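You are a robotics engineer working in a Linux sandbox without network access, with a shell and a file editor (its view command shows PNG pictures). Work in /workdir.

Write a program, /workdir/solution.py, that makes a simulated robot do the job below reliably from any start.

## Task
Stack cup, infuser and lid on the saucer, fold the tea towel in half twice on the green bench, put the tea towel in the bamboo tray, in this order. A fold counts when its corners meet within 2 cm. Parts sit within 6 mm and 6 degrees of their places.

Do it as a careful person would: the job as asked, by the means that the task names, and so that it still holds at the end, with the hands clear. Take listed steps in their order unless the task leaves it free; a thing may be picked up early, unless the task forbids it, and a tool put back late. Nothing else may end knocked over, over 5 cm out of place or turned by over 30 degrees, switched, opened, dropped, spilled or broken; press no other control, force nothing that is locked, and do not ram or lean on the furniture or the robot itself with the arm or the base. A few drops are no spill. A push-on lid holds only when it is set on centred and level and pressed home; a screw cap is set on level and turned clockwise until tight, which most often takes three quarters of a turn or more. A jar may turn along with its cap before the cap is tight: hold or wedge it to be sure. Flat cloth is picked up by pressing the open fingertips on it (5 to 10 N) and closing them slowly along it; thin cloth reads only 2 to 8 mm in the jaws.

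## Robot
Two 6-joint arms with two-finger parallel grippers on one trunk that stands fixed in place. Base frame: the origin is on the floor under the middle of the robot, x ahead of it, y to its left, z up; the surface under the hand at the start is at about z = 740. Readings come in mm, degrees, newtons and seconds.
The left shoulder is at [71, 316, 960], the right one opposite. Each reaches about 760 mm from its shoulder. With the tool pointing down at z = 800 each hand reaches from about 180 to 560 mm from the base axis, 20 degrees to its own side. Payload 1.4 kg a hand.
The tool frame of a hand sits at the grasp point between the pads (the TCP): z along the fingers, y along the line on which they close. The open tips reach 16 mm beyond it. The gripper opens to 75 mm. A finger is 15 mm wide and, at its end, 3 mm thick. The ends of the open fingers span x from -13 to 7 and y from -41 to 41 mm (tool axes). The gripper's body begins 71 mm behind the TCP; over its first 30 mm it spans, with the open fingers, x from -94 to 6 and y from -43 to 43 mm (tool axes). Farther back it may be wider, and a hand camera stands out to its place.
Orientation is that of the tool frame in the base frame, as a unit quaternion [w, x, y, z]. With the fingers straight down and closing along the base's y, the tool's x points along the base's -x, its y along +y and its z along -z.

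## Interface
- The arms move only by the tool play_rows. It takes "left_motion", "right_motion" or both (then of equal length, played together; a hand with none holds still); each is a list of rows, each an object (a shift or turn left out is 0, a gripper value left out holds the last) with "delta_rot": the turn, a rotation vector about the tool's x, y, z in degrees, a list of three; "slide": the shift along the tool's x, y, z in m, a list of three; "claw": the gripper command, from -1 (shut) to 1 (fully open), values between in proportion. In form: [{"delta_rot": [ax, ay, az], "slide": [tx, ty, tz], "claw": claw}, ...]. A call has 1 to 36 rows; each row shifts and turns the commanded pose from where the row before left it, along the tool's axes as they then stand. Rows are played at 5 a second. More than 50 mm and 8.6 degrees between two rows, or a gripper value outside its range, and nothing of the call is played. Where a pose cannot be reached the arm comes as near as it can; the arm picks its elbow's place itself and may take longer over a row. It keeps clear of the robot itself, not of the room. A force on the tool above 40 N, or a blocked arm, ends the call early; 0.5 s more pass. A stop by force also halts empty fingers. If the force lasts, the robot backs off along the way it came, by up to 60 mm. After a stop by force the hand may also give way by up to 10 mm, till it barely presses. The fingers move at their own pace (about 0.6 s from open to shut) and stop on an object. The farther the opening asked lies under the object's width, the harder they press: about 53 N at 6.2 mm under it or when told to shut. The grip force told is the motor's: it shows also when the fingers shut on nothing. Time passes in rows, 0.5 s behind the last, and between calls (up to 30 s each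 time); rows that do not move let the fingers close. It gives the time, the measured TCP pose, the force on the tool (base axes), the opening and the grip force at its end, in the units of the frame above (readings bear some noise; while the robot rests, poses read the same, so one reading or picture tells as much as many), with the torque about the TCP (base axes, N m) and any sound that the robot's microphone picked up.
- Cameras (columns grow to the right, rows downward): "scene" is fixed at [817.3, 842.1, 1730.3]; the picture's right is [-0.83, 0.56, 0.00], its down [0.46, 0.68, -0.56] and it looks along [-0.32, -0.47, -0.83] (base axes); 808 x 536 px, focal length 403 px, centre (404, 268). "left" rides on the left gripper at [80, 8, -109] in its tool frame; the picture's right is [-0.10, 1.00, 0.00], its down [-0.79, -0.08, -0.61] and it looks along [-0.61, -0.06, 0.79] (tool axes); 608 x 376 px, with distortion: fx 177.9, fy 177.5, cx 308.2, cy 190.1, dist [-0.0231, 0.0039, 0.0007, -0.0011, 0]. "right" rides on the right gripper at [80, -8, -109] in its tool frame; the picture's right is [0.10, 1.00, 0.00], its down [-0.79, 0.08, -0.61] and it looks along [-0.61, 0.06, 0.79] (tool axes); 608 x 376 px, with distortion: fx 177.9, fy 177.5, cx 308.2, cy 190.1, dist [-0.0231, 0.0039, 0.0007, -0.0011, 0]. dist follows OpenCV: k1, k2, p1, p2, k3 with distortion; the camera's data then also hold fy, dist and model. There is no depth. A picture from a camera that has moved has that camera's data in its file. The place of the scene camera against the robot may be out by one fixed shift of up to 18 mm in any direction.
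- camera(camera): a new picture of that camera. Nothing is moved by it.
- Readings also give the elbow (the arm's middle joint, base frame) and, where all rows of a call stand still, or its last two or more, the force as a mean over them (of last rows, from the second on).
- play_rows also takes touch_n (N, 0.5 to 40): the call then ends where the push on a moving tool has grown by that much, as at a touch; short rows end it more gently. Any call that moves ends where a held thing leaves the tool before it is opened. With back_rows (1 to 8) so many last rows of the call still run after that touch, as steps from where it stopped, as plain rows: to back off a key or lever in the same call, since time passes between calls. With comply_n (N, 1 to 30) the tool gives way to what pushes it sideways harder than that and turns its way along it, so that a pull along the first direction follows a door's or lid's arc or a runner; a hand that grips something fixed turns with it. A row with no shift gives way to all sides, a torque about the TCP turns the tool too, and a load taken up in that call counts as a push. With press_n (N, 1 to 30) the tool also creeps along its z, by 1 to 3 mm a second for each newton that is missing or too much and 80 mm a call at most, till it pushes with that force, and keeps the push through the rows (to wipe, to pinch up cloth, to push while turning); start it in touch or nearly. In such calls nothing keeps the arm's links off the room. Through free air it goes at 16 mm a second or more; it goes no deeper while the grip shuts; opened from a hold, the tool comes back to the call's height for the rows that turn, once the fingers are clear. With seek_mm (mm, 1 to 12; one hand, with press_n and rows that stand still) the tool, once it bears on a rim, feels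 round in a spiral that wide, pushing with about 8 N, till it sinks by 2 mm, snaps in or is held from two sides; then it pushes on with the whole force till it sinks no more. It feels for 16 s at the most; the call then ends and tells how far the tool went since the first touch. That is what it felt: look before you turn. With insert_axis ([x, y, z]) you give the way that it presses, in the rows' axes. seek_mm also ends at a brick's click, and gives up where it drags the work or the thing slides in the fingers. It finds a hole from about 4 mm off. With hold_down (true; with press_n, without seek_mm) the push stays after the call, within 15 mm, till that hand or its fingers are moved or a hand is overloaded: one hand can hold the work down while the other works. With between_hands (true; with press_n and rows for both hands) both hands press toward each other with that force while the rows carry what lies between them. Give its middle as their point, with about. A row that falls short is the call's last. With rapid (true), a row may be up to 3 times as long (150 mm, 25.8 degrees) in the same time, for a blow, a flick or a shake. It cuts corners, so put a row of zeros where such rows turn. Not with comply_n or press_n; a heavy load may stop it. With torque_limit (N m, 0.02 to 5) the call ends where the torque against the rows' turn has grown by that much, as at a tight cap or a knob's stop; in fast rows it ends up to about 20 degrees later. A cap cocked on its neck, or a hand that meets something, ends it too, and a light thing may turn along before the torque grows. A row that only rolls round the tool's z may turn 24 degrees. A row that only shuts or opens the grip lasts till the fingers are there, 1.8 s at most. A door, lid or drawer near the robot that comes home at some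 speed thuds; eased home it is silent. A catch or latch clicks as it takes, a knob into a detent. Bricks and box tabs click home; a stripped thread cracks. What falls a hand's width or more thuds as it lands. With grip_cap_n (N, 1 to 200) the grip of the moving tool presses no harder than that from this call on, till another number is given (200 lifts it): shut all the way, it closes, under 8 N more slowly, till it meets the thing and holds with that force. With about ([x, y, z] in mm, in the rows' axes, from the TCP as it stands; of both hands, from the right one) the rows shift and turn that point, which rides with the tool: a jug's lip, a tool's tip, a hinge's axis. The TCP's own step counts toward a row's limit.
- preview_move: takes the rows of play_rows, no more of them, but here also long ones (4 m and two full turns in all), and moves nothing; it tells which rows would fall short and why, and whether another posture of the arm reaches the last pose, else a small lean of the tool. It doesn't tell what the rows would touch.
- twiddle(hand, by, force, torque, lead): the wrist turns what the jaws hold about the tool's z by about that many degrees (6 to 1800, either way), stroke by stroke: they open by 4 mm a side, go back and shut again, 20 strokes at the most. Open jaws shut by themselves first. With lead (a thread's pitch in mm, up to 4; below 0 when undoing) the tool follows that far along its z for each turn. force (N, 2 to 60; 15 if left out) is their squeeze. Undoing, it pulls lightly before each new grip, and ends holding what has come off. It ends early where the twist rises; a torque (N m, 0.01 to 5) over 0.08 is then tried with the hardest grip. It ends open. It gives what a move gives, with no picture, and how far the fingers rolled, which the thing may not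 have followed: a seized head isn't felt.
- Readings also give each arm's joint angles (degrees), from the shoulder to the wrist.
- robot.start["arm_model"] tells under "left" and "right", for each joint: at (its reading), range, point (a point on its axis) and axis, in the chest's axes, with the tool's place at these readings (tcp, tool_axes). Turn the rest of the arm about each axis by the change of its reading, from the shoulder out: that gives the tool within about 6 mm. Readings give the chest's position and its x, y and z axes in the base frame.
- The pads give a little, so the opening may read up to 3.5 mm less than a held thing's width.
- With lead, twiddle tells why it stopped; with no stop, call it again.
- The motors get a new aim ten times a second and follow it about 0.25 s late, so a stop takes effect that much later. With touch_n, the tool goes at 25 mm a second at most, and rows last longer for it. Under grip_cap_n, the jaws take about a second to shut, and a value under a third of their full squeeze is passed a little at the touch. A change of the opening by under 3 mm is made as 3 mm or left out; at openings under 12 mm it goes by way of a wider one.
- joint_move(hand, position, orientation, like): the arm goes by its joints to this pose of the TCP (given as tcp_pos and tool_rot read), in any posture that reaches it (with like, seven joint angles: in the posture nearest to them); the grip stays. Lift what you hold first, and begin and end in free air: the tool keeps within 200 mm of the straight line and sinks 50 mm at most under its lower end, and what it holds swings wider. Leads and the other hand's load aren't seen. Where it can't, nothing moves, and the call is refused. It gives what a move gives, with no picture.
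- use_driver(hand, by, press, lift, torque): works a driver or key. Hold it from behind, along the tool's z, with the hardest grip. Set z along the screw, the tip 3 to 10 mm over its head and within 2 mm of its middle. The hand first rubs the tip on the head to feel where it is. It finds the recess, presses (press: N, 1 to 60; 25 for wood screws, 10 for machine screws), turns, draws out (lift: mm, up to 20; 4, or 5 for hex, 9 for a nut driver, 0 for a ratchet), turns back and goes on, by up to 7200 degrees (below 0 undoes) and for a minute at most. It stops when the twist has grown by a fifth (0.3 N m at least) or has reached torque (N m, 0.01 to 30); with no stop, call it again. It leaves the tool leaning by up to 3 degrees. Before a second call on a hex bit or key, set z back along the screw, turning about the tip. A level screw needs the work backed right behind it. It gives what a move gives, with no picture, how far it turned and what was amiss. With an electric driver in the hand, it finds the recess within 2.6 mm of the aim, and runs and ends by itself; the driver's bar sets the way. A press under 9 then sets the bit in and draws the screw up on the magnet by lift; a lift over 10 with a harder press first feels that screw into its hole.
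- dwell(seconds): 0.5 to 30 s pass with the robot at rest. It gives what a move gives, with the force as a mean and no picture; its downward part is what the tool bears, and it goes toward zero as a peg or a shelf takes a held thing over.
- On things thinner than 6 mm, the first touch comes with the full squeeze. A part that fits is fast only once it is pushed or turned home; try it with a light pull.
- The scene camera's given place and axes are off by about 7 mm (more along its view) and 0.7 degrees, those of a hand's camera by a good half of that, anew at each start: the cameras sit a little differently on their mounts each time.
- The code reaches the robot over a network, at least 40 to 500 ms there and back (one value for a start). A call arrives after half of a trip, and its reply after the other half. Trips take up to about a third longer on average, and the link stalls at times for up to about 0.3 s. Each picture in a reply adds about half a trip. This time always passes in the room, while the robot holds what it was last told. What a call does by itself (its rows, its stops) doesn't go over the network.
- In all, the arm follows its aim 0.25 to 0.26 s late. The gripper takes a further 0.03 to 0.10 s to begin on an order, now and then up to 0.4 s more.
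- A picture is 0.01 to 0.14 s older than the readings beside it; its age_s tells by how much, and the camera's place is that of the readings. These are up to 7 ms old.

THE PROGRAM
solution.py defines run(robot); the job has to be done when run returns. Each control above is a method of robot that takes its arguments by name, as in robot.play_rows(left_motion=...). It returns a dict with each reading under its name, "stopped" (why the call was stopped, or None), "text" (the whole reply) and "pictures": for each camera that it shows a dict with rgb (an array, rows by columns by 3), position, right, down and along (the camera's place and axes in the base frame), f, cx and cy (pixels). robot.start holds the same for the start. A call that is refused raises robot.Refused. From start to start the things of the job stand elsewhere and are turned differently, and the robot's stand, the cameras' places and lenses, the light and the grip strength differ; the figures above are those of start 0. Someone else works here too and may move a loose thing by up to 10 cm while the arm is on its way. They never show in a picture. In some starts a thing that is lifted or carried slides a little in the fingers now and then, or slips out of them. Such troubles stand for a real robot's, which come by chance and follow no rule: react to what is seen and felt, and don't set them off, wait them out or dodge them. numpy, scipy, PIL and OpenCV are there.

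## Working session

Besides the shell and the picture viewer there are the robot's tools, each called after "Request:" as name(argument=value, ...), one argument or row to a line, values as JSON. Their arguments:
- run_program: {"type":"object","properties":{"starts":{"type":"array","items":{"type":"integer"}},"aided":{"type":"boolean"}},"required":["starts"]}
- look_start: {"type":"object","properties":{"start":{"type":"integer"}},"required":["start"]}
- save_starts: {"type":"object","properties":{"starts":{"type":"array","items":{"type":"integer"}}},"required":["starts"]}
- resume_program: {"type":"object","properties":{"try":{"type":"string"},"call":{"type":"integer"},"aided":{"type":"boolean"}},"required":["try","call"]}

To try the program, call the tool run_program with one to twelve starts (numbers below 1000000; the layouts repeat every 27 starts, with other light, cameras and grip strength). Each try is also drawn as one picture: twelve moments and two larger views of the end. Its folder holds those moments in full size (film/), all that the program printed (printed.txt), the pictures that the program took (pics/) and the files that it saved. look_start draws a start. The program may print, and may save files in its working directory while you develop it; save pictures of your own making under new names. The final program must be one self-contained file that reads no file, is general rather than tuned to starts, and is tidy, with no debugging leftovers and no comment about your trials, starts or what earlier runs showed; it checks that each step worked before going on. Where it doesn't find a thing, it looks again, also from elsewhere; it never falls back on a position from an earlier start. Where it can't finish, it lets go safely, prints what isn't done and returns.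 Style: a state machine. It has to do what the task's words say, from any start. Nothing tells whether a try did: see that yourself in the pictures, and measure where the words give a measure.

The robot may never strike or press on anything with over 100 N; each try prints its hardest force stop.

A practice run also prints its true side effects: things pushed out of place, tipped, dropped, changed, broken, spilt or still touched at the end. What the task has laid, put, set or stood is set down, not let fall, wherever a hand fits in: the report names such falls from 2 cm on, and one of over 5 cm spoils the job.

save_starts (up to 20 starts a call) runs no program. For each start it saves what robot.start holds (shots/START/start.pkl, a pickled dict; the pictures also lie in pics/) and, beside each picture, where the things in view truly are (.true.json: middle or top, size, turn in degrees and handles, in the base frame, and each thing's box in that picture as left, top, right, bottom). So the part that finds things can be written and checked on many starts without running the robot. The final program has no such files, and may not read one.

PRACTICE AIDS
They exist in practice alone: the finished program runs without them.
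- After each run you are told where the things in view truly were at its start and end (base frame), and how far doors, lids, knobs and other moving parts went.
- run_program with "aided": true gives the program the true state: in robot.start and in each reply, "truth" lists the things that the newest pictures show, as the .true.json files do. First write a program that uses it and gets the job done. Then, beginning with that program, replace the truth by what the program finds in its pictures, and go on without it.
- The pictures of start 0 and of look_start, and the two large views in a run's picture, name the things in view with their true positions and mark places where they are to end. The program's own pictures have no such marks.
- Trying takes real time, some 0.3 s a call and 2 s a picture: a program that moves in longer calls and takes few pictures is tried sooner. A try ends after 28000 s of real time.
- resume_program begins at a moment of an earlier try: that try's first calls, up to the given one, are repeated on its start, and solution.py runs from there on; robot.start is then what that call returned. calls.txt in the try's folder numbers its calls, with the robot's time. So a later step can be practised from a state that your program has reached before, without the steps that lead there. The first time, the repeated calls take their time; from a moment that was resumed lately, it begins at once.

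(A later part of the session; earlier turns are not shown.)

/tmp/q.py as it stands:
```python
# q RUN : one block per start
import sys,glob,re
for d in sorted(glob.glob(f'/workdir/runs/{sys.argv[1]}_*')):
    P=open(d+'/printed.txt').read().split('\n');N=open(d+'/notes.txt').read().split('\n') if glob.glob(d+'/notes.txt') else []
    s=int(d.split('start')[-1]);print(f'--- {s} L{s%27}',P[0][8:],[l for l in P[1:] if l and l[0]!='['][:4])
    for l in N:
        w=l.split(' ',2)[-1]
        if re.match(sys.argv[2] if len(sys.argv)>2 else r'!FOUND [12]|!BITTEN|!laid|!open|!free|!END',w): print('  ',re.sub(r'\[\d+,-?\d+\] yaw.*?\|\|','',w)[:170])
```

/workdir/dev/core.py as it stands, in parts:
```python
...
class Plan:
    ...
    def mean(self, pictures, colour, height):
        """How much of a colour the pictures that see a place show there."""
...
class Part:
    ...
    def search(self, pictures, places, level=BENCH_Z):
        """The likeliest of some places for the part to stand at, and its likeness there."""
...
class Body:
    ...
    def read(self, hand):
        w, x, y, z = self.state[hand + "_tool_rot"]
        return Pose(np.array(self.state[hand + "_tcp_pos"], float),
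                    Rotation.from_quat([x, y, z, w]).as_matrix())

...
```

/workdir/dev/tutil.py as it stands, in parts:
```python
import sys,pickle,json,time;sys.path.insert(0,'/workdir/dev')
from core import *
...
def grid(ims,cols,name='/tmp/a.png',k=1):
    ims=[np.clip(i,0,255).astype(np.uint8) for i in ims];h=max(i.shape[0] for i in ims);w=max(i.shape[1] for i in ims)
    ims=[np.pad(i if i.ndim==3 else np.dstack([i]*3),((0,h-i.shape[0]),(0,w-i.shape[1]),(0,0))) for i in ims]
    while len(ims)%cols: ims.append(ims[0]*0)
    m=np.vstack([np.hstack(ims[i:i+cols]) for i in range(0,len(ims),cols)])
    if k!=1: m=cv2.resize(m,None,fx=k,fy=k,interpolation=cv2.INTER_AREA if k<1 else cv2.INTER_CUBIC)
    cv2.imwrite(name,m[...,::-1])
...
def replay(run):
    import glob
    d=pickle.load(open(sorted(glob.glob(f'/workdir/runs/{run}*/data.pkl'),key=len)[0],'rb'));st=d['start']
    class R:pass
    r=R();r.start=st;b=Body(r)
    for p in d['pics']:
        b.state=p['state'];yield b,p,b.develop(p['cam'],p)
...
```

Request:
run_program(
  starts=[162,163,166,170,171,175,180,181,183,185,188,172],
  aided=true,
)

```text
start 162: the program ran to its end; ended at 226 s after 193 calls; force stops 0; side effects: none; picture: runs/144_start162/film.png
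truly, at the start (base frame, mm): saucer middle [477.0, 398.0, 748.0], turned -87.0 degrees; infuser cup middle [308.0, 425.0, 776.0], turned 109.0 degrees; steel infuser middle [432.0, 558.0, 769.0], turned 110.0 degrees; cup lid middle [693.0, 327.0, 755.0], turned -67.0 degrees; tea towel middle [421.0, 46.0, 741.0], its own corners [[256.0, -173.0, 741.0], [566.0, -190.0, 741.0], [589.0, 267.0, 741.0], [275.0, 281.0, 743.0]], 99% lying open; green bench top [595.0, 50.0, 740.0], turned -90.0 degrees; linen tray top [445.0, -320.0, 745.0], turned -90.0 degrees; bamboo tray middle [445.0, -320.0, 755.0], turned -90.0 degrees
truly, at the end (base frame, mm): saucer middle [477.0, 398.0, 748.0], turned -87.0 degrees; infuser cup middle [308.0, 425.0, 776.0], turned 109.0 degrees; steel infuser middle [432.0, 558.0, 769.0], turned 110.0 degrees; cup lid middle [693.0, 327.0, 755.0], turned -67.0 degrees; tea towel middle [445.0, -310.0, 749.0], its own corners [[548.0, -232.0, 746.0], [546.0, -240.0, 751.0], [554.0, -228.0, 749.0], [553.0, -229.0, 748.0]], 26% lying open; green bench top [595.0, 50.0, 740.0], turned -90.0 degrees; linen tray top [445.0, -320.0, 745.0], turned -90.0 degrees; bamboo tray middle [445.0, -320.0, 755.0], turned -90.0 degrees
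VARIANT {}

start 163: the program ran to its end; ended at 184 s after 206 calls; force stops 0; side effects: none; picture: runs/144_start163/film.png
truly, at the start (base frame, mm): saucer middle [372.0, 409.0, 748.0], turned 120.0 degrees; infuser cup middle [217.0, 299.0, 776.0], turned 70.0 degrees; steel infuser middle [336.0, 251.0, 769.0], turned 128.0 degrees; cup lid middle [661.0, 382.0, 755.0], turned 94.0 degrees; tea towel middle [337.0, -52.0, 741.0], its own corners [[176.0, -274.0, 741.0], [487.0, -285.0, 741.0], [500.0, 172.0, 741.0], [186.0, 180.0, 743.0]], 99% lying open; green bench top [495.0, -50.0, 740.0], turned -90.0 degrees; linen tray top [345.0, -420.0, 745.0], turned -90.0 degrees
truly, at the end (base frame, mm): saucer middle [372.0, 409.0, 748.0], turned 120.0 degrees; infuser cup middle [217.0, 299.0, 776.0], turned 70.0 degrees; steel infuser middle [336.0, 251.0, 769.0], turned 128.0 degrees; cup lid middle [661.0, 382.0, 755.0], turned 94.0 degrees; tea towel middle [425.0, -38.0, 743.0], its own corners [[245.0, -79.0, 741.0], [536.0, -203.0, 741.0], [503.0, -206.0, 741.0], [229.0, -47.0, 741.0]], 51% lying open; green bench top [495.0, -50.0, 740.0], turned -90.0 degrees; linen tray top [345.0, -420.0, 745.0], turned -90.0 degrees; bamboo tray middle [345.0, -420.0, 755.0], turned -90.0 degrees
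VARIANT {}
first_fold: the pinch did not take the towel well
first_fold: the pinch did not take the towel well
first_fold: the pinch did not take the towel well
the towel's corners may not meet
second_fold: the towel is not where it was
the towel's corners may not meet
second_fold: the towel is not where it was
the towel's corners may not meet
second_fold: the towel is not where it was
the towel's corners may not meet
second_fold: the towel is not where it was
not done: fold the towel twice
not done: put the towel in the tray

start 166: the program ran to its end; ended at 234 s after 180 calls; force stops 0; side effects: none; picture: runs/144_start166/film.png
truly, at the start (base frame, mm): saucer middle [438.0, 134.0, 748.0], turned 90.0 degrees; infuser cup middle [281.0, 247.0, 776.0], turned 86.0 degrees; steel infuser middle [660.0, 63.0, 769.0], turned 37.0 degrees; cup lid middle [560.0, 215.0, 755.0], turned -119.0 degrees; tea towel middle [385.0, -203.0, 741.0], its own corners [[236.0, -434.0, 741.0], [547.0, -428.0, 741.0], [536.0, 30.0, 741.0], [222.0, 21.0, 743.0]], 98% lying open; green bench top [545.0, -200.0, 740.0], turned -90.0 degrees; linen tray top [395.0, -570.0, 745.0], turned -90.0 degrees
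truly, at the end (base frame, mm): saucer middle [438.0, 134.0, 748.0], turned 90.0 degrees; infuser cup middle [281.0, 247.0, 776.0], turned 86.0 degrees; steel infuser middle [660.0, 63.0, 769.0], turned 37.0 degrees; cup lid middle [560.0, 215.0, 755.0], turned -119.0 degrees; tea towel middle [388.0, -563.0, 750.0], its own corners [[495.0, -497.0, 746.0], [499.0, -501.0, 751.0], [505.0, -492.0, 750.0], [503.0, -493.0, 748.0]], 25% lying open; green bench top [545.0, -200.0, 740.0], turned -90.0 degrees; linen tray top [395.0, -570.0, 745.0], turned -90.0 degrees; bamboo tray middle [395.0, -570.0, 755.0], turned -90.0 degrees
VARIANT {}

start 170: the program ran to its end; ended at 207 s after 172 calls; force stops 0; side effects: none; picture: runs/144_start170/film.png
truly, at the start (base frame, mm): saucer middle [486.0, 256.0, 748.0], turned -90.0 degrees; infuser cup middle [264.0, 371.0, 776.0], turned -104.0 degrees; steel infuser middle [743.0, 234.0, 769.0], turned 163.0 degrees; cup lid middle [476.0, 386.0, 755.0], turned -95.0 degrees; tea towel middle [397.0, -30.0, 741.0], its own corners [[229.0, -247.0, 741.0], [539.0, -268.0, 741.0], [567.0, 189.0, 741.0], [254.0, 207.0, 743.0]], 99% lying open; green bench top [545.0, -50.0, 740.0], turned -90.0 degrees; linen tray top [395.0, -420.0, 745.0], turned -90.0 degrees; bamboo tray middle [395.0, -420.0, 755.0], turned -90.0 degrees
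truly, at the end (base frame, mm): saucer middle [486.0, 256.0, 748.0], turned -90.0 degrees; infuser cup middle [264.0, 371.0, 776.0], turned -104.0 degrees; steel infuser middle [743.0, 234.0, 769.0], turned 163.0 degrees; cup lid middle [476.0, 386.0, 755.0], turned -95.0 degrees; tea towel middle [399.0, -420.0, 751.0], its own corners [[514.0, -366.0, 746.0], [519.0, -369.0, 751.0], [522.0, -370.0, 749.0], [521.0, -369.0, 748.0]], 23% lying open; green bench top [545.0, -50.0, 740.0], turned -90.0 degrees; linen tray top [395.0, -420.0, 745.0], turned -90.0 degrees; bamboo tray middle [395.0, -420.0, 755.0], turned -90.0 degrees
VARIANT {}

start 171: the program ran to its end; ended at 222 s after 166 calls; force stops 0; side effects: none; picture: runs/144_start171/film.png
truly, at the start (base frame, mm): saucer middle [403.0, 325.0, 748.0], turned -98.0 degrees; infuser cup middle [216.0, 439.0, 776.0], turned 62.0 degrees; steel infuser middle [615.0, 293.0, 769.0], turned -113.0 degrees; cup lid middle [432.0, 503.0, 755.0], turned -6.0 degrees; tea towel middle [351.0, 26.0, 741.0], its own corners [[189.0, -196.0, 741.0], [500.0, -207.0, 741.0], [515.0, 250.0, 741.0], [201.0, 259.0, 743.0]], 99% lying open; green bench top [495.0, 0.0, 740.0], turned -90.0 degrees; linen tray top [345.0, -370.0, 745.0], turned -90.0 degrees
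truly, at the end (base frame, mm): saucer middle [403.0, 325.0, 748.0], turned -98.0 degrees; infuser cup middle [216.0, 439.0, 776.0], turned 62.0 degrees; steel infuser middle [615.0, 293.0, 769.0], turned -113.0 degrees; cup lid middle [432.0, 503.0, 755.0], turned -6.0 degrees; tea towel middle [345.0, -373.0, 751.0], its own corners [[454.0, -306.0, 746.0], [462.0, -312.0, 750.0], [465.0, -314.0, 749.0], [460.0, -311.0, 748.0]], 24% lying open; green bench top [495.0, 0.0, 740.0], turned -90.0 degrees; linen tray top [345.0, -370.0, 745.0], turned -90.0 degrees; bamboo tray middle [345.0, -370.0, 755.0], turned -90.0 degrees
VARIANT {}

start 175: the program ran to its end; ended at 237 s after 227 calls; force stops 0; side effects: none; picture: runs/144_start175/film.png
truly, at the start (base frame, mm): saucer middle [356.0, 435.0, 748.0], turned 92.0 degrees; infuser cup middle [320.0, 268.0, 776.0], turned -38.0 degrees; steel infuser middle [668.0, 305.0, 769.0], turned 46.0 degrees; cup lid middle [548.0, 328.0, 755.0], turned 97.0 degrees; tea towel middle [490.0, -48.0, 741.0], its own corners [[363.0, -291.0, 741.0], [672.0, -257.0, 741.0], [619.0, 198.0, 741.0], [307.0, 160.0, 743.0]], 99% lying open; green bench top [595.0, -50.0, 740.0], turned -90.0 degrees; linen tray top [445.0, -420.0, 745.0], turned -90.0 degrees
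truly, at the end (base frame, mm): saucer middle [356.0, 435.0, 748.0], turned 92.0 degrees; infuser cup middle [320.0, 268.0, 776.0], turned -38.0 degrees; steel infuser middle [668.0, 305.0, 769.0], turned 46.0 degrees; cup lid middle [548.0, 328.0, 755.0], turned 97.0 degrees; tea towel middle [443.0, -157.0, 744.0], its own corners [[522.0, -105.0, 742.0], [549.0, -81.0, 741.0], [562.0, -87.0, 742.0], [557.0, -91.0, 741.0]], 26% lying open; green bench top [595.0, -50.0, 740.0], turned -90.0 degrees; linen tray top [445.0, -420.0, 745.0], turned -90.0 degrees; bamboo tray middle [445.0, -420.0, 755.0], turned -90.0 degrees
VARIANT {}
second_fold: the pinch did not take the towel well
the towel's corners may not meet
second_fold: the pinch did not take the towel well
the towel's corners may not meet
CAP

start 180: the program ran to its end; ended at 93 s after 110 calls; force stops 0; side effects: none; picture: runs/144_start180/film.png
truly, at the start (base frame, mm): saucer middle [483.0, 215.0, 748.0], turned 9.0 degrees; infuser cup middle [241.0, 248.0, 776.0], turned -17.0 degrees; steel infuser middle [700.0, 361.0, 769.0], turned -157.0 degrees; cup lid middle [716.0, 233.0, 755.0], turned 120.0 degrees; tea towel middle [397.0, -108.0, 741.0], its own corners [[253.0, -341.0, 741.0], [563.0, -330.0, 741.0], [544.0, 127.0, 741.0], [230.0, 113.0, 743.0]], 99% lying open; green bench top [545.0, -100.0, 740.0], turned -90.0 degrees; linen tray top [395.0, -470.0, 745.0], turned -90.0 degrees; bamboo tray middle [395.0, -470.0, 755.0], turned -90.0 degrees
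truly, at the end (base frame, mm): saucer middle [483.0, 215.0, 748.0], turned 9.0 degrees; infuser cup middle [241.0, 248.0, 776.0], turned -17.0 degrees; steel infuser middle [700.0, 361.0, 769.0], turned -157.0 degrees; cup lid middle [716.0, 233.0, 755.0], turned 120.0 degrees; tea towel middle [423.0, -86.0, 743.0], its own corners [[252.0, -130.0, 743.0], [547.0, -230.0, 741.0], [550.0, -229.0, 741.0], [244.0, -150.0, 741.0]], 49% lying open; green bench top [545.0, -100.0, 740.0], turned -90.0 degrees; linen tray top [395.0, -470.0, 745.0], turned -90.0 degrees; bamboo tray middle [395.0, -470.0, 755.0], turned -90.0 degrees
VARIANT {}
second_fold: the towel is not where it was
second_fold: the towel is not where it was
second_fold: the towel is not where it was
second_fold: the towel is not where it was
not done: fold the towel twice
not done: put the towel in the tray

start 181: the program ran to its end; ended at 162 s after 169 calls; force stops 0; side effects: none; picture: runs/144_start181/film.png
truly, at the start (base frame, mm): saucer middle [400.0, 442.0, 748.0], turned -153.0 degrees; infuser cup middle [330.0, 254.0, 776.0], turned 37.0 degrees; steel infuser middle [613.0, 257.0, 769.0], turned 174.0 degrees; cup lid middle [542.0, 420.0, 755.0], turned -47.0 degrees; tea towel middle [376.0, -59.0, 741.0], its own corners [[215.0, -281.0, 741.0], [526.0, -292.0, 741.0], [539.0, 165.0, 741.0], [225.0, 173.0, 743.0]], 98% lying open; green bench top [545.0, -50.0, 740.0], turned -90.0 degrees; linen tray top [395.0, -420.0, 745.0], turned -90.0 degrees; bamboo tray middle [395.0, -420.0, 755.0], turned -90.0 degrees
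truly, at the end (base frame, mm): saucer middle [400.0, 442.0, 748.0], turned -153.0 degrees; infuser cup middle [330.0, 254.0, 776.0], turned 37.0 degrees; steel infuser middle [613.0, 257.0, 769.0], turned 174.0 degrees; cup lid middle [542.0, 420.0, 755.0], turned -47.0 degrees; tea towel middle [399.0, -423.0, 751.0], its own corners [[513.0, -364.0, 746.0], [512.0, -364.0, 750.0], [522.0, -366.0, 749.0], [519.0, -365.0, 748.0]], 24% lying open; green bench top [545.0, -50.0, 740.0], turned -90.0 degrees; linen tray top [395.0, -420.0, 745.0], turned -90.0 degrees; bamboo tray middle [395.0, -420.0, 755.0], turned -90.0 degrees
VARIANT {}

start 183: the program ran to its end; ended at 229 s after 177 calls; force stops 0; side effects: none; picture: runs/144_start183/film.png
truly, at the start (base frame, mm): saucer middle [493.0, 241.0, 748.0], turned -91.0 degrees; infuser cup middle [328.0, 221.0, 776.0], turned -2.0 degrees; steel infuser middle [675.0, 129.0, 769.0], turned 106.0 degrees; cup lid middle [557.0, 397.0, 755.0], turned 39.0 degrees; tea towel middle [460.0, -95.0, 741.0], its own corners [[305.0, -322.0, 741.0], [616.0, -324.0, 741.0], [617.0, 134.0, 741.0], [303.0, 133.0, 743.0]], 100% lying open; green bench top [595.0, -100.0, 740.0], turned -90.0 degrees; linen tray top [445.0, -470.0, 745.0], turned -90.0 degrees; bamboo tray middle [445.0, -470.0, 755.0], turned -90.0 degrees
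truly, at the end (base frame, mm): saucer middle [493.0, 241.0, 748.0], turned -91.0 degrees; infuser cup middle [328.0, 221.0, 776.0], turned -2.0 degrees; steel infuser middle [675.0, 129.0, 769.0], turned 106.0 degrees; cup lid middle [557.0, 397.0, 755.0], turned 39.0 degrees; tea towel middle [444.0, -457.0, 749.0], its own corners [[551.0, -388.0, 746.0], [549.0, -381.0, 751.0], [557.0, -381.0, 749.0], [555.0, -381.0, 748.0]], 25% lying open; green bench top [595.0, -100.0, 740.0], turned -90.0 degrees; linen tray top [445.0, -470.0, 745.0], turned -90.0 degrees; bamboo tray middle [445.0, -470.0, 755.0], turned -90.0 degrees
VARIANT {}
the towel's corners may not meet

start 185: the program ran to its end; ended at 229 s after 174 calls; force stops 0; side effects: none; picture: runs/144_start185/film.png
truly, at the start (base frame, mm): saucer middle [557.0, 174.0, 748.0], turned -101.0 degrees; infuser cup middle [374.0, 231.0, 776.0], turned -69.0 degrees; steel infuser middle [737.0, 51.0, 769.0], turned -79.0 degrees; cup lid middle [531.0, 325.0, 755.0], turned 115.0 degrees; tea towel middle [510.0, -145.0, 741.0], its own corners [[355.0, -372.0, 741.0], [666.0, -374.0, 741.0], [667.0, 84.0, 741.0], [353.0, 83.0, 743.0]], 100% lying open; green bench top [645.0, -150.0, 740.0], turned -90.0 degrees; linen tray top [495.0, -520.0, 745.0], turned -90.0 degrees
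truly, at the end (base frame, mm): saucer middle [557.0, 174.0, 748.0], turned -101.0 degrees; infuser cup middle [374.0, 231.0, 776.0], turned -69.0 degrees; steel infuser middle [737.0, 51.0, 769.0], turned -79.0 degrees; cup lid middle [531.0, 325.0, 755.0], turned 115.0 degrees; tea towel middle [504.0, -513.0, 750.0], its own corners [[619.0, -461.0, 746.0], [619.0, -457.0, 750.0], [628.0, -452.0, 748.0], [624.0, -452.0, 746.0]], 25% lying open; green bench top [645.0, -150.0, 740.0], turned -90.0 degrees; linen tray top [495.0, -520.0, 745.0], turned -90.0 degrees; bamboo tray middle [495.0, -520.0, 755.0], turned -90.0 degrees
VARIANT {}
not done: put the towel in the tray

start 188: the program ran to its end; ended at 173 s after 194 calls; force stops 0; side effects: none; picture: runs/144_start188/film.png
truly, at the start (base frame, mm): saucer middle [366.0, 341.0, 748.0], turned 89.0 degrees; infuser cup middle [212.0, 256.0, 776.0], turned -48.0 degrees; steel infuser middle [593.0, 196.0, 769.0], turned -65.0 degrees; cup lid middle [615.0, 346.0, 755.0], turned 19.0 degrees; tea towel middle [336.0, -110.0, 741.0], its own corners [[178.0, -334.0, 741.0], [488.0, -341.0, 741.0], [497.0, 116.0, 741.0], [183.0, 120.0, 743.0]], 99% lying open; green bench top [495.0, -100.0, 740.0], turned -90.0 degrees; linen tray top [345.0, -470.0, 745.0], turned -90.0 degrees; bamboo tray middle [345.0, -470.0, 755.0], turned -90.0 degrees
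truly, at the end (base frame, mm): saucer middle [366.0, 341.0, 748.0], turned 89.0 degrees; infuser cup middle [212.0, 256.0, 776.0], turned -48.0 degrees; steel infuser middle [593.0, 196.0, 769.0], turned -65.0 degrees; cup lid middle [615.0, 346.0, 755.0], turned 19.0 degrees; tea towel middle [345.0, -466.0, 752.0], its own corners [[457.0, -417.0, 746.0], [462.0, -421.0, 751.0], [469.0, -417.0, 748.0], [464.0, -414.0, 747.0]], 24% lying open; green bench top [495.0, -100.0, 740.0], turned -90.0 degrees; linen tray top [345.0, -470.0, 745.0], turned -90.0 degrees; bamboo tray middle [345.0, -470.0, 755.0], turned -90.0 degrees
VARIANT {}

start 172: the program ran to its end; ended at 138 s after 144 calls; force stops 0; side effects: none; picture: runs/144_start172/film.png
truly, at the start (base frame, mm): saucer middle [479.0, 338.0, 748.0], turned -84.0 degrees; infuser cup middle [338.0, 399.0, 776.0], turned -90.0 degrees; steel infuser middle [713.0, 211.0, 769.0], turned -85.0 degrees; cup lid middle [514.0, 471.0, 755.0], turned -59.0 degrees; tea towel middle [443.0, 15.0, 741.0], its own corners [[304.0, -222.0, 741.0], [614.0, -203.0, 741.0], [584.0, 254.0, 741.0], [271.0, 232.0, 743.0]], 99% lying open; green bench top [595.0, 0.0, 740.0], turned -90.0 degrees; linen tray top [445.0, -370.0, 745.0], turned -90.0 degrees
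truly, at the end (base frame, mm): saucer middle [479.0, 338.0, 748.0], turned -84.0 degrees; infuser cup middle [338.0, 399.0, 776.0], turned -90.0 degrees; steel infuser middle [713.0, 211.0, 769.0], turned -85.0 degrees; cup lid middle [514.0, 471.0, 755.0], turned -59.0 degrees; tea towel middle [448.0, -370.0, 750.0], its own corners [[556.0, -292.0, 746.0], [544.0, -293.0, 751.0], [552.0, -291.0, 749.0], [554.0, -290.0, 748.0]], 24% lying open; green bench top [595.0, 0.0, 740.0], turned -90.0 degrees; linen tray top [445.0, -370.0, 745.0], turned -90.0 degrees; bamboo tray middle [445.0, -370.0, 755.0], turned -90.0 degrees
VARIANT {}
```

```bash
cd /workdir; cp -r src dev/bak/src_144; python3 /tmp/q.py 144 '!FOUND [12]|!BITTEN|!END|PINCHED'
```

```text
--- 162 L0 {} []
   PINCHED [1.9,2.4] [3.7,0.8] 38.54  err [[2,-2],[0,1],[0,-1],[2,3]] top 757.0
   !FOUND 1  HALF [2,8,2] [0,10,2] yaw -14.8 at [[260,-94,741],[566,-176,741]] top 754.0
   PINCHED [4.6,3.8] [-8.0,10.1] 30.48  HALF [-2,8,1] [6,12,1] yaw -12.0 at [[289,-105,741],[561,-166,741]] top 762.0
   !FOUND 2  GAP 13.4 [[-7,3,-2],[4,3,2],[3,-4,0],[0,-2,0]] at [498,-123,744] top 756.0
   !FOUND 2  GAP 13.2 [[-4,-7,-2],[-3,4,2],[5,3,0],[2,0,0]] at [557,12,744] top 758.0
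   !BITTEN 8.90 || GAP 13.2 [[-4,-6,-2],[-4,1,2],[5,4,0],[4,2,0]] at [555,3,744] top 762.0
   !END || GAP 14.6 [[-2,0,-2],[-4,-8,2],[4,4,0],[3,3,0]] at [552,-232,748] top 774.0
--- 163 L1 {} ['first_fold: the pinch did not take the towel well', 'first_fold: the pinch did not take the towel well', 'first_fold: the pinch did not take the towel well', "the towel's corners may not meet"]
   PINCHED [2.2,2.6] [-1.5,-27.9] 23.31  err [[-1,-13],[-9,-13],[-7,-2],[0,-1]] top 758.0
   PINCHED [3.3,2.2] [18.4,-30.4] 25.53  err [[2,-19],[-3,-14],[5,-1],[-19,-1]] top 763.0
   PINCHED [4.1,2.6] [-2.6,-22.9] 14.22  err [[-10,-13],[-4,-10],[3,1],[-12,-11]] top 770.0
   PINCHED [3.3,2.6] [-4.4,-22.4] 25.07  err [[-8,-9],[1,1],[5,1],[3,-4]] top 772.0
   !FOUND 1  HALF [29,-21,0] [28,17,0] yaw -26.4 at [[225,-43,741],[500,-201,741]] top 771.0
   !FOUND 1  HALF [29,-21,0] [28,17,0] yaw -26.5 at [[225,-44,741],[499,-202,741]] top 771.0
   !FOUND 1  HALF [29,-21,0] [28,17,0] yaw -26.5 at [[225,-44,741],[499,-202,741]] top 771.0
   !FOUND 1  HALF [29,-21,0] [28,17,0] yaw -26.5 at [[224,-44,741],[499,-202,741]] top 771.0
--- 166 L4 {} []
   PINCHED [2.2,2.2] [8.2,-5.8] 39.11  err [[0,2],[0,-1],[1,3],[-3,-1]] top 758.0
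   !FOUND 1  HALF [0,7,2] [-1,8,2] yaw -31.2 at [[213,-164,741],[483,-328,741]] top 753.0
   PINCHED [2.8,5.5] [4.2,1.5] 27.37  HALF [-1,8,2] [2,9,2] yaw -30.7 at [[228,-171,741],[474,-319,741]] top 765.0
   !FOUND 2  GAP 14.7 [[-8,4,-2],[1,2,2],[4,-4,1],[3,-2,-1]] at [486,-262,743] top 767.0
   !FOUND 2  GAP 15.3 [[-4,-8,-2],[-3,2,2],[5,4,1],[3,3,-1]] at [510,-156,743] top 758.0
   !BITTEN 3.20 || GAP 14.5 [[-5,-6,-2],[-4,1,3],[5,3,1],[3,2,-1]] at [517,-175,743] top 778.0
   !END || GAP 11.9 [[-5,-1,-3],[-1,-5,2],[4,4,1],[2,3,-1]] at [498,-494,749] top 777.0
--- 170 L8 {} []
   PINCHED [2.5,2.2] [3.8,2.9] 38.25  err [[0,0],[0,2],[0,0],[2,5]] top 758.0
   !FOUND 1  HALF [3,6,2] [0,6,2] yaw -26.2 at [[214,-80,741],[497,-219,741]] top 753.0
   PINCHED [4.3,3.6] [3.8,0.3] 30.44  HALF [-1,6,1] [5,9,1] yaw -26.5 at [[231,-86,741],[483,-213,741]] top 763.0
   !FOUND 2  GAP 11.2 [[-6,4,-2],[2,1,3],[3,-2,1],[2,-2,-1]] at [489,-160,743] top 755.0
   !FOUND 2  GAP 12.0 [[-3,-7,-2],[-1,2,3],[3,3,1],[2,1,-1]] at [508,-91,743] top 755.0
   !BITTEN 4.30 || GAP 11.4 [[-4,-5,-3],[-1,1,2],[3,3,1],[2,2,-1]] at [510,-105,744] top 777.0
   !END || GAP 9.4 [[-5,3,-2],[0,0,2],[3,-2,0],[2,-1,0]] at [512,-369,748] top 781.0
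--- 171 L9 {} []
   PINCHED [2.0,2.5] [7.8,-8.6] 35.48  err [[0,0],[0,3],[0,3],[0,2]] top 757.0
   !FOUND 1  HALF [3,6,2] [1,7,1] yaw -14.2 at [[249,-132,741],[555,-210,741]] top 753.0
   PINCHED [3.8,4.4] [0.9,-1.2] 31.18  HALF [-2,7,1] [5,9,1] yaw -13.5 at [[271,-138,741],[544,-205,741]] top 767.0
   !FOUND 2  GAP 12.0 [[-5,4,-2],[-1,-1,3],[4,-2,1],[1,-1,-1]] at [489,-171,743] top 755.0
   !FOUND 2  GAP 11.2 [[-3,-5,-2],[0,0,3],[3,4,1],[1,1,-1]] at [493,-48,743] top 755.0
   !BITTEN 4.10 || GAP 10.4 [[-5,-3,-2],[0,-1,2],[4,2,0],[1,1,0]] at [495,-64,744] top 777.0
   !END || GAP 13.9 [[-6,5,-2],[2,-1,2],[5,-3,1],[0,0,0]] at [462,-313,748] top 776.0
--- 172 L10 {} []
   PINCHED [2.4,1.8] [5.5,-3.2] 39.42  err [[0,1],[-1,1],[2,2],[4,3]] top 757.0
   !FOUND 1  HALF [1,5,2] [0,8,2] yaw -20.0 at [[259,-108,741],[556,-217,741]] top 755.0
   PINCHED [4.2,3.3] [-4.2,9.1] 30.18  HALF [-2,5,1] [3,9,1] yaw -17.8 at [[284,-120,741],[551,-209,741]] top 767.0
   !FOUND 2  GAP 19.3 [[-13,0,-1],[4,2,2],[6,-3,0],[3,0,-1]] at [489,-164,742] top 757.0
   !FOUND 2  GAP 18.7 [[-2,-12,-1],[-2,5,2],[3,5,0],[0,2,-1]] at [561,-45,742] top 757.0
   !BITTEN 4.00 || GAP 18.7 [[-2,-12,-1],[-2,3,2],[4,6,0],[1,3,-1]] at [553,-46,742] top 775.0
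   !END || GAP 13.0 [[4,-1,-2],[-8,-1,2],[1,0,0],[3,1,0]] at [553,-291,748] top 782.0
--- 175 L13 {} ['second_fold: the pinch did not take the towel well', "the towel's corners may not meet", 'second_fold: the pinch did not take the towel well', "the towel's corners may not meet"]
   PINCHED [2.7,2.5] [3.5,-0.7] 38.42  err [[-2,2],[-2,0],[1,1],[2,4]] top 758.0
   !FOUND 1  HALF [2,38,2] [2,41,1] yaw -14.1 at [[255,-133,741],[561,-211,741]] top 753.0
   PINCHED [4.2,3.6] [-0.1,24.6] 32.94  HALF [-13,41,1] [10,43,0] yaw -13.0 at [[290,-147,741],[543,-206,741]] top 772.0
   !FOUND 1  HALF [-12,41,0] [10,43,0] yaw -13.5 at [[288,-146,741],[548,-209,741]] top 770.0
   PINCHED [3.2,7.4] [1.5,29.1] 18.20  HALF [-10,42,1] [6,43,0] yaw -12.3 at [[295,-141,741],[555,-198,741]] top 771.0
   !FOUND 1  HALF [-11,42,0] [8,43,0] yaw -13.5 at [[294,-141,741],[558,-205,741]] top 769.0
   PINCHED [4.6,2.3] [4.8,15.5] 24.36  HALF [-8,41,1] [9,45,0] yaw -14.1 at [[295,-132,741],[551,-198,741]] top 773.0
   !FOUND 2  GAP 43.4 [[-15,25,0],[11,-1,0],[4,-14,0],[0,-9,0]] at [466,-163,742] top 763.0
   !FOUND 2  GAP 43.9 [[-26,-14,0],[2,10,0],[15,4,0],[9,0,0]] at [545,-91,742] top 764.0
--- 180 L18 {} ['second_fold: the towel is not where it was', 'second_fold: the towel is not where it was', 'second_fold: the towel is not where it was', 'second_fold: the towel is not where it was']
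   PINCHED [1.9,2.2] [0.6,-0.2] 37.75  err [[-1,1],[-1,0],[2,0],[0,1]] top 757.0
   !FOUND 1  HALF [2,21,2] [-3,-2,0] yaw -16.4 at [[246,-147,741],[552,-225,741]] top 759.0
   !FOUND 1  HALF [2,21,2] [-3,-2,0] yaw -16.4 at [[246,-147,741],[552,-225,741]] top 759.0
   !FOUND 1  HALF [2,21,2] [-3,-2,0] yaw -16.4 at [[246,-147,741],[552,-225,741]] top 759.0
   !FOUND 1  HALF [2,21,2] [-3,-2,0] yaw -16.4 at [[246,-147,741],[552,-225,741]] top 759.0
--- 181 L19 {} []
   PINCHED [2.3,2.3] [4.3,-1.5] 39.54  err [[-2,1],[0,1],[1,1],[1,1]] top 757.0
   !FOUND 1  HALF [-2,9,1] [-4,5,2] yaw -14.8 at [[244,-129,741],[550,-208,741]] top 753.0
   PINCHED [3.8,3.1] [-0.8,6.8] 33.25  HALF [-2,8,1] [0,7,2] yaw -13.4 at [[265,-136,741],[540,-202,741]] top 768.0
   !FOUND 2  GAP 18.1 [[-12,3,-1],[3,2,2],[5,-3,0],[3,-1,-1]] at [491,-166,742] top 756.0
   !FOUND 2  GAP 18.4 [[-3,-12,-1],[-2,3,2],[4,5,0],[1,3,-1]] at [513,-85,742] top 756.0
   !BITTEN 3.60 || GAP 15.9 [[-4,-9,-2],[-2,1,2],[4,4,0],[1,4,-2]] at [516,-101,742] top 778.0
   !END || GAP 10.2 [[-4,1,-2],[-5,1,2],[6,-1,1],[3,0,0]] at [518,-360,748] top 777.0
--- 183 L21 {} ["the towel's corners may not meet"]
   PINCHED [2.4,1.9] [5.7,-3.0] 42.38  err [[-1,1],[-2,3],[1,-1],[1,1]] top 757.0
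   !FOUND 1  HALF [-4,11,2] [-6,6,2] yaw -13.8 at [[252,-137,741],[560,-210,741]] top 754.0
   PINCHED [3.2,4.1] [-2.3,13.1] 33.78  HALF [-2,9,1] [-5,6,2] yaw -11.6 at [[278,-146,741],[555,-202,741]] top 768.0
   !FOUND 2  GAP 18.9 [[-12,3,-2],[2,4,2],[6,-4,0],[4,-2,-2]] at [471,-165,742] top 757.0
   !FOUND 2  GAP 18.5 [[-4,-11,-2],[-3,2,2],[5,5,0],[3,3,-2]] at [543,-133,742] top 758.0
   !BITTEN 7.30 || GAP 18.0 [[-3,-11,-2],[-4,2,2],[4,5,0],[2,4,-2]] at [535,-125,742] top 760.0
   !END || GAP 9.7 [[-2,-5,-2],[-4,2,2],[4,2,0],[2,2,0]] at [548,-385,748] top 763.0
--- 185 L23 {} ['not done: put the towel in the tray']
   PINCHED [2.5,1.7] [2.2,-6.9] 41.04  err [[-1,0],[1,4],[1,-1],[0,0]] top 758.0
   !FOUND 1  HALF [0,10,2] [-1,14,2] yaw -17.1 at [[316,-187,741],[618,-282,741]] top 763.0
   PINCHED [2.9,2.9] [9.0,-1.3] 28.64  HALF [-6,12,2] [2,14,2] yaw -17.5 at [[336,-194,741],[604,-280,741]] top 768.0
   !FOUND 2  GAP 17.8 [[-9,5,-1],[2,2,3],[5,-6,0],[3,-1,-1]] at [498,-246,742] top 768.0
   !FOUND 2  GAP 17.1 [[-4,-9,-1],[-3,1,3],[6,5,0],[0,3,-1]] at [601,-112,742] top 774.0
   !BITTEN 3.40 || GAP 17.1 [[-4,-9,-1],[-4,1,3],[6,4,0],[1,3,-1]] at [605,-123,742] top 774.0
   !END || GAP 12.9 [[-3,-6,-2],[-3,-2,2],[5,4,0],[1,4,-2]] at [625,-458,748] top 779.0
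--- 188 L26 {} []
   PINCHED [1.9,2.2] [6.6,-5.6] 36.54  err [[-2,0],[1,1],[3,3],[0,3]] top 758.0
   !FOUND 1  HALF [0,9,2] [-2,8,2] yaw -14.8 at [[246,-123,741],[551,-203,741]] top 753.0
   PINCHED [3.5,4.3] [-6.7,10.6] 28.70  HALF [-5,9,1] [0,9,2] yaw -13.0 at [[267,-133,741],[540,-196,741]] top 766.0
   !FOUND 2  GAP 14.5 [[-9,3,-2],[1,2,2],[5,-3,0],[3,-2,-1]] at [489,-156,743] top 755.0
   !FOUND 2  GAP 15.0 [[-2,-9,-2],[-3,2,2],[3,5,0],[2,2,-1]] at [490,-125,743] top 754.0
   !BITTEN 4.30 || GAP 14.2 [[-4,-8,-2],[-2,1,3],[3,5,1],[2,2,-1]] at [497,-141,743] top 775.0
   !END || GAP 12.2 [[-6,0,-2],[-1,-4,3],[6,0,0],[1,3,-1]] at [457,-414,748] top 777.0
```

```bash
cd /workdir; for s in 175 180; do echo == $s; grep -v station runs/144_start$s/notes.txt | cut -c1-190 | awk '/way|ledge|hang|pressed/' | head -18; done; echo == 163; head -22 runs/144_start163/notes.txt | cut -c1-230; for s in 162 166 170 171 172 181 183 185 188; do echo $s $(grep " ledge" runs/144_start$s/notes.txt | awk '{print "("$4","$5")"}' | tr '\n' ' ') $(grep "FOUND 1" runs/144_start$s/notes.txt | head -1 | grep -o "HALF[^y]*"); done
```

```text
== 175
[21 15] pressed [0.2,0.1,1.5] [-1.0,-0.2,0.2]
[40 31] pressed [0.4,0.6,2.3] [6.3,3.6,3.0]
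[44 39] way -15 0 0 0
[46 44] hang [2.5,2.3]
[56 54] ledge -9.38 -8.53 [333.2,43.9,764.8] [579.5,-23.3,762.1]
[60 56] ledge -7.07 -5.27 [333.6,45.9,762.3] [580.2,-17.5,763.1]
[64 58] ledge -4.52 -0.97 [335.4,48.3,763.6] [583.1,-14.6,764.6]
[68 60] ledge -1.83 3.64 [336.6,51.1,765.5] [583.4,-10.5,766.8]
[72 62] ledge 0.29 6.84 [336.3,54.6,763.8] [583.0,-8.7,764.1]
[76 64] ledge 1.49 7.14 [337.1,56.9,763.5] [583.0,-8.6,764.0]
[97 84] pressed [-0.3,-0.7,0.6] [0.4,1.8,-0.3]
[106 104] pressed [0.1,0.9,0.1]
[111 109] pressed [1.6,0.7,0.2]
[116 114] pressed [4.8,1.4,0.6]
[140 141] pressed [-0.6,-0.9,0.6] [2.9,3.4,0.8]
[146 147] pressed [0.2,-0.1,0.9] [3.6,2.1,0.8]
[152 152] pressed [0.6,0.2,0.9] [6.6,2.3,0.8]
[177 180] pressed [-0.6,-1.5,0.5] [0.2,2.3,1.2]
== 180
[19 13] pressed [1.8,-0.2,3.1] [-0.2,0.1,2.1]
[38 28] pressed [-0.2,1.1,3.5] [5.1,1.5,3.0]
[42 35] way -15 0 0 0
[44 40] hang [1.9,2.2]
[54 49] ledge 24.61 3.00 [321.4,24.6,762.0] [566.4,-39.8,763.5]
== 163
[4 3] state find_towel
[9 5] tray [340,-407] yaw 0.2 d[298,303] w[224,225]
[9 5] towel [330,-44] yaw 0.6 d[316,309] w[428,466] || err [[-7,-3],[-1,0],[-11,8],[-5,-29]] top 752.0
[9 5] !FOUND 0 [330,-44] yaw 0.6 d[316,309] w[428,466] || [[176,-262,741],[487,-271,741],[498,186,741],[184,192,743]] top 752.0
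[10 5] state slide_towel
[10 5] slide [127.6,0.0,0.0] 21
[15 8] towel [329,-44] yaw 0.2 d[313,310] w[444,462] || err [[-11,-4],[-10,5],[-13,10],[-8,-14]] top 752.0
[21 14] pressed [1.3,0.5,5.1] [-0.8,-1.3,3.2]
[23 18] state find_towel
[28 21] tray [341,-412] yaw -0.6 d[311,304] w[224,225]
[28 21] towel [465,-43] yaw -2.1 d[318,325] w[454,456] || err [[-10,-1],[-7,-1],[4,-3],[-6,-1]] top 744.0
[28 21] !FOUND 0 [465,-43] yaw -2.1 d[318,325] w[454,456] || [[306,-264,741],[621,-274,741],[632,184,741],[317,190,743]] top 744.0
[29 21] state first_fold
[34 24] towel [465,-44] yaw -1.6 d[309,310] w[454,451] || err [[-2,-1],[-8,3],[-5,-3],[0,-2]] top 744.0
[38 29] pressed [-0.0,1.0,-0.1] [4.4,1.4,3.7]
[42 37] PINCHED [2.2,2.6] [-1.5,-27.9] 23.31 [470,-51] yaw -1.0 d[307,310] w[429,430] || err [[-1,-13],[-9,-13],[-7,-2],[0,-1]] top 758.0
[45 42] state find_towel
[50 45] tray [340,-414] yaw 0.2 d[303,304] w[223,225]
[50 45] towel [470,-46] yaw -0.7 d[318,327] w[426,433] || err [[-6,-2],[-5,-1],[3,-1],[-8,0]] top 757.0
[50 45] !FOUND 0 [470,-46] yaw -0.7 d[318,327] w[426,433] || [[315,-256,741],[631,-263,741],[634,169,741],[318,169,743]] top 757.0
[51 45] state first_fold
[56 48] towel [466,-46] yaw -0.3 d[322,330] w[425,428] || err [[-10,-1],[-4,2],[-1,-2],[-16,-1]] top 757.0
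162 (0.02,1.62) (0.70,1.50) (1.18,2.97) (1.35,4.72) (1.72,5.10) (5.89,7.56) HALF [2,8,2] [0,10,2]
166 (1.30,2.82) (1.75,2.74) (1.89,2.82) (2.32,2.95) (2.58,3.14) (3.27,3.22) (4.07,7.09) HALF [0,7,2] [-1,8,2]
170 (1.33,1.02) (1.46,1.32) (1.06,1.80) (1.12,2.82) (1.49,2.60) (2.53,3.08) (3.83,4.49) HALF [3,6,2] [0,6,2]
171 (1.13,1.66) (1.02,2.41) (0.90,2.84) (1.16,2.06) (1.64,2.91) (4.07,5.86) HALF [3,6,2] [1,7,1]
172 (1.89,2.91) (1.83,1.99) (1.64,1.96) (2.02,1.93) (1.77,1.98) (3.38,4.79) HALF [1,5,2] [0,8,2]
181 (-2.08,5.01) (-0.39,4.66) (0.57,3.52) (0.89,-1.82) (1.17,-0.69) (2.34,1.26) (5.23,3.01) HALF [-2,9,1] [-4,5,2]
183 (1.32,2.29) (1.17,2.56) (2.10,2.56) (3.12,2.82) (7.68,5.67) HALF [-4,11,2] [-6,6,2]
185 (7.00,18.13) HALF [0,10,2] [-1,14,2]
188 (-1.07,3.90) (-1.39,4.14) (-0.58,3.91) (0.26,2.79) (0.60,-0.73) (1.31,1.42) (1.55,1.75) (3.32,3.28) (6.02,5.76) HALF [0,9,2] [-2,8,2]
```

```bash
cd /workdir; python3 - <<'E'
import re,glob,numpy as np
for d in sorted(glob.glob('runs/144_*')+glob.glob('runs/139_*')):
    N=open(d+'/notes.txt').read().split('\n')
    st=[np.array(eval('['+','.join(l.split()[3:5])+']')) for l in N if ' station ' in l][:8]
    if len(st)<8: continue
    w=[l.split()[3:] for l in N if ' way ' in l];way=90+float([x for x in w][-1][0]);u=np.array([np.cos(np.radians(way)),np.sin(np.radians(way)),0])
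    L=[l.split()[3:5] for l in N if ' ledge ' in l]
    H=[re.search('HALF[^y]*',l).group() for l in N if 'FOUND 1' in l and 'HALF' in l][:1]
    P=[l.split()[3:6] for l in N if 'PINCHED' in l][0]
    print(d[5:].replace('_start','/'),' '.join(w[-1]),'|',' '.join('%d:%d/%d'%((st[-1]-s)[:, :3].mean(0)@u,s[0,2]-740,s[1,2]-740) for s in st[:4]),'|',P[1],P[2],'|',L[:1],len(L),H)
E
```

```text
139/135 -15 0 0 0 | 175:226/229 157:218/216 188:214/211 172:188/189 | [1.8,-3.2] 40.96 | [['0.35', '0.02']] 7 ['HALF [3,8,2] [1,9,2] ']
139/136 -21 0 0 0 | 175:226/230 156:218/216 186:215/211 169:187/189 | [9.0,-16.9] 38.56 | [['0.87', '6.03']] 6 ['HALF [0,3,2] [0,10,2] ']
139/137 -15 0 0 0 | 176:225/227 158:218/221 187:213/210 172:189/191 | [3.8,-2.0] 38.68 | [['0.79', '2.74']] 5 ['HALF [2,7,2] [-1,8,2] ']
139/140 -15 0 0 0 | 177:229/228 156:218/216 187:213/212 170:187/191 | [2.3,0.9] 38.82 | [['1.09', '6.62']] 6 ['HALF [0,3,2] [1,11,1] ']
139/143 -27 0 0 0 | 176:227/229 156:217/217 187:215/211 171:187/190 | [3.4,-4.6] 39.11 | [['0.34', '3.16']] 10 ['HALF [1,9,2] [1,16,2] ']
139/144 -15 0 0 0 | 176:226/228 157:218/216 187:216/212 169:187/192 | [0.6,-7.7] 38.79 | [['5.18', '6.82']] 1 ['HALF [0,7,2] [-2,7,2] ']
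139/145 -21 0 0 0 | 175:227/228 157:217/218 187:216/212 171:187/190 | [-1.5,0.6] 36.68 | [['0.63', 'None']] 6 ['HALF [2,7,2] [0,8,2] ']
139/148 -15 0 0 0 | 176:227/230 155:215/216 187:216/211 170:186/191 | [1.4,1.6] 37.74 | [['1.23', '0.61']] 6 ['HALF [1,7,2] [1,8,1] ']
139/152 -15 0 0 0 | 175:227/230 157:216/216 186:215/210 170:186/192 | [5.5,-2.9] 36.79 | [['0.85', '1.56']] 7 ['HALF [4,6,2] [1,10,2] ']
139/154 -15 0 0 0 | 175:227/229 157:216/216 185:214/211 170:186/190 | [2.7,-2.1] 39.35 | [['1.35', '1.85']] 6 ['HALF [0,7,2] [-2,7,2] ']
139/158 -21 12 0 0 | 178:226/226 159:218/221 188:215/208 173:189/193 | [1.3,-2.3] 38.17 | [['2.32', '1.35']] 3 ['HALF [2,8,2] [-7,49,2] ']
139/160 -15 0 0 0 | 175:228/228 156:215/219 187:215/211 168:187/190 | [-2.9,1.8] 39.99 | [['1.07', '1.82']] 6 ['HALF [1,8,2] [-1,6,2] ']
144/162 -15 0 0 0 | 176:224/226 157:217/219 187:213/211 171:189/189 | [3.7,0.8] 38.54 | [['0.02', '1.62']] 6 ['HALF [2,8,2] [0,10,2] ']
144/163 -21 0 0 0 | 178:225/229 157:218/217 188:216/211 172:185/191 | [-1.5,-27.9] 23.31 | [['-1.83', '3.39']] 7 ['HALF [29,-21,0] [28,17,0] ']
144/166 -33 0 0 0 | 176:226/228 156:218/219 190:216/210 169:187/191 | [8.2,-5.8] 39.11 | [['1.30', '2.82']] 7 ['HALF [0,7,2] [-1,8,2] ']
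144/170 -27 0 0 0 | 176:226/229 157:217/217 190:214/212 172:188/190 | [3.8,2.9] 38.25 | [['1.33', '1.02']] 7 ['HALF [3,6,2] [0,6,2] ']
144/171 -15 0 0 0 | 176:227/231 157:216/217 186:214/211 169:188/190 | [7.8,-8.6] 35.48 | [['1.13', '1.66']] 6 ['HALF [3,6,2] [1,7,1] ']
144/172 -21 0 0 0 | 174:226/228 156:217/219 187:214/211 168:188/190 | [5.5,-3.2] 39.42 | [['1.89', '2.91']] 6 ['HALF [1,5,2] [0,8,2] ']
144/175 -15 0 0 0 | 174:223/229 155:218/217 187:215/212 169:186/191 | [3.5,-0.7] 38.42 | [['-9.38', '-8.53']] 6 ['HALF [2,38,2] [2,41,1] ']
144/180 -15 0 0 0 | 175:225/228 157:218/218 187:215/211 172:187/189 | [0.6,-0.2] 37.75 | [['24.61', '3.00']] 1 ['HALF [2,21,2] [-3,-2,0] ']
144/181 -15 0 0 0 | 175:227/228 156:216/217 185:216/211 170:186/190 | [4.3,-1.5] 39.54 | [['-2.08', '5.01']] 7 ['HALF [-2,9,1] [-4,5,2] ']
144/183 -15 0 0 0 | 175:228/229 155:215/219 185:215/212 169:187/192 | [5.7,-3.0] 42.38 | [['1.32', '2.29']] 5 ['HALF [-4,11,2] [-6,6,2] ']
144/185 -21 12 0 0 | 180:224/226 161:218/220 191:214/207 177:187/193 | [2.2,-6.9] 41.04 | [['7.00', '18.13']] 1 ['HALF [0,10,2] [-1,14,2] ']
144/188 -15 0 0 0 | 174:229/230 156:216/216 185:212/210 170:188/191 | [6.6,-5.6] 36.54 | [['-1.07', '3.90']] 9 ['HALF [0,9,2] [-2,8,2] ']
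```

```bash
cd /workdir; cat > /tmp/g.py <<'E'
# g RUNS cams calls/tags cols : whole pictures (hand cams flipped), first N matches per run
import sys,glob;sys.path.insert(0,'/workdir/dev')
from tutil import *
ims=[]
for run in sys.argv[1].split(','):
    d=pickle.load(open(sorted(glob.glob(f'/workdir/runs/{run}*/data.pkl'),key=len)[0],'rb'));n=0
    for p in d['pics']:
        sel=sys.argv[3].split(',')
        if p['cam'][0] not in sys.argv[2] or not (p['tag'] in sel or str(p['call']) in sel): continue
        n+=1
        if len(sys.argv)>5 and n>int(sys.argv[5]): break
        im=np.clip(np.array(p['rgb'])*1.25,0,255).astype(np.uint8)
        im=im[::-1,::-1][30:350,90:520] if p['cam']!='scene' else im[130:450,190:620]
        im=np.ascontiguousarray(im)
        cv2.putText(im,f"{run} {p['cam'][0]}{p['call']} {p['tag']}",(5,14),0,.45,(255,255,0),1);ims.append(im)
grid(ims,int(sys.argv[4]))
E
python3 /tmp/g.py 144_start175,144_start180,144_start185,144_start170 lr station 4 2; cp /tmp/a.png /tmp/b.png; python3 /tmp/g.py 144_start163 lrs 7,8,9,13,14,15,26,27,28,40,41,42 3
```

```text
(no output)
```

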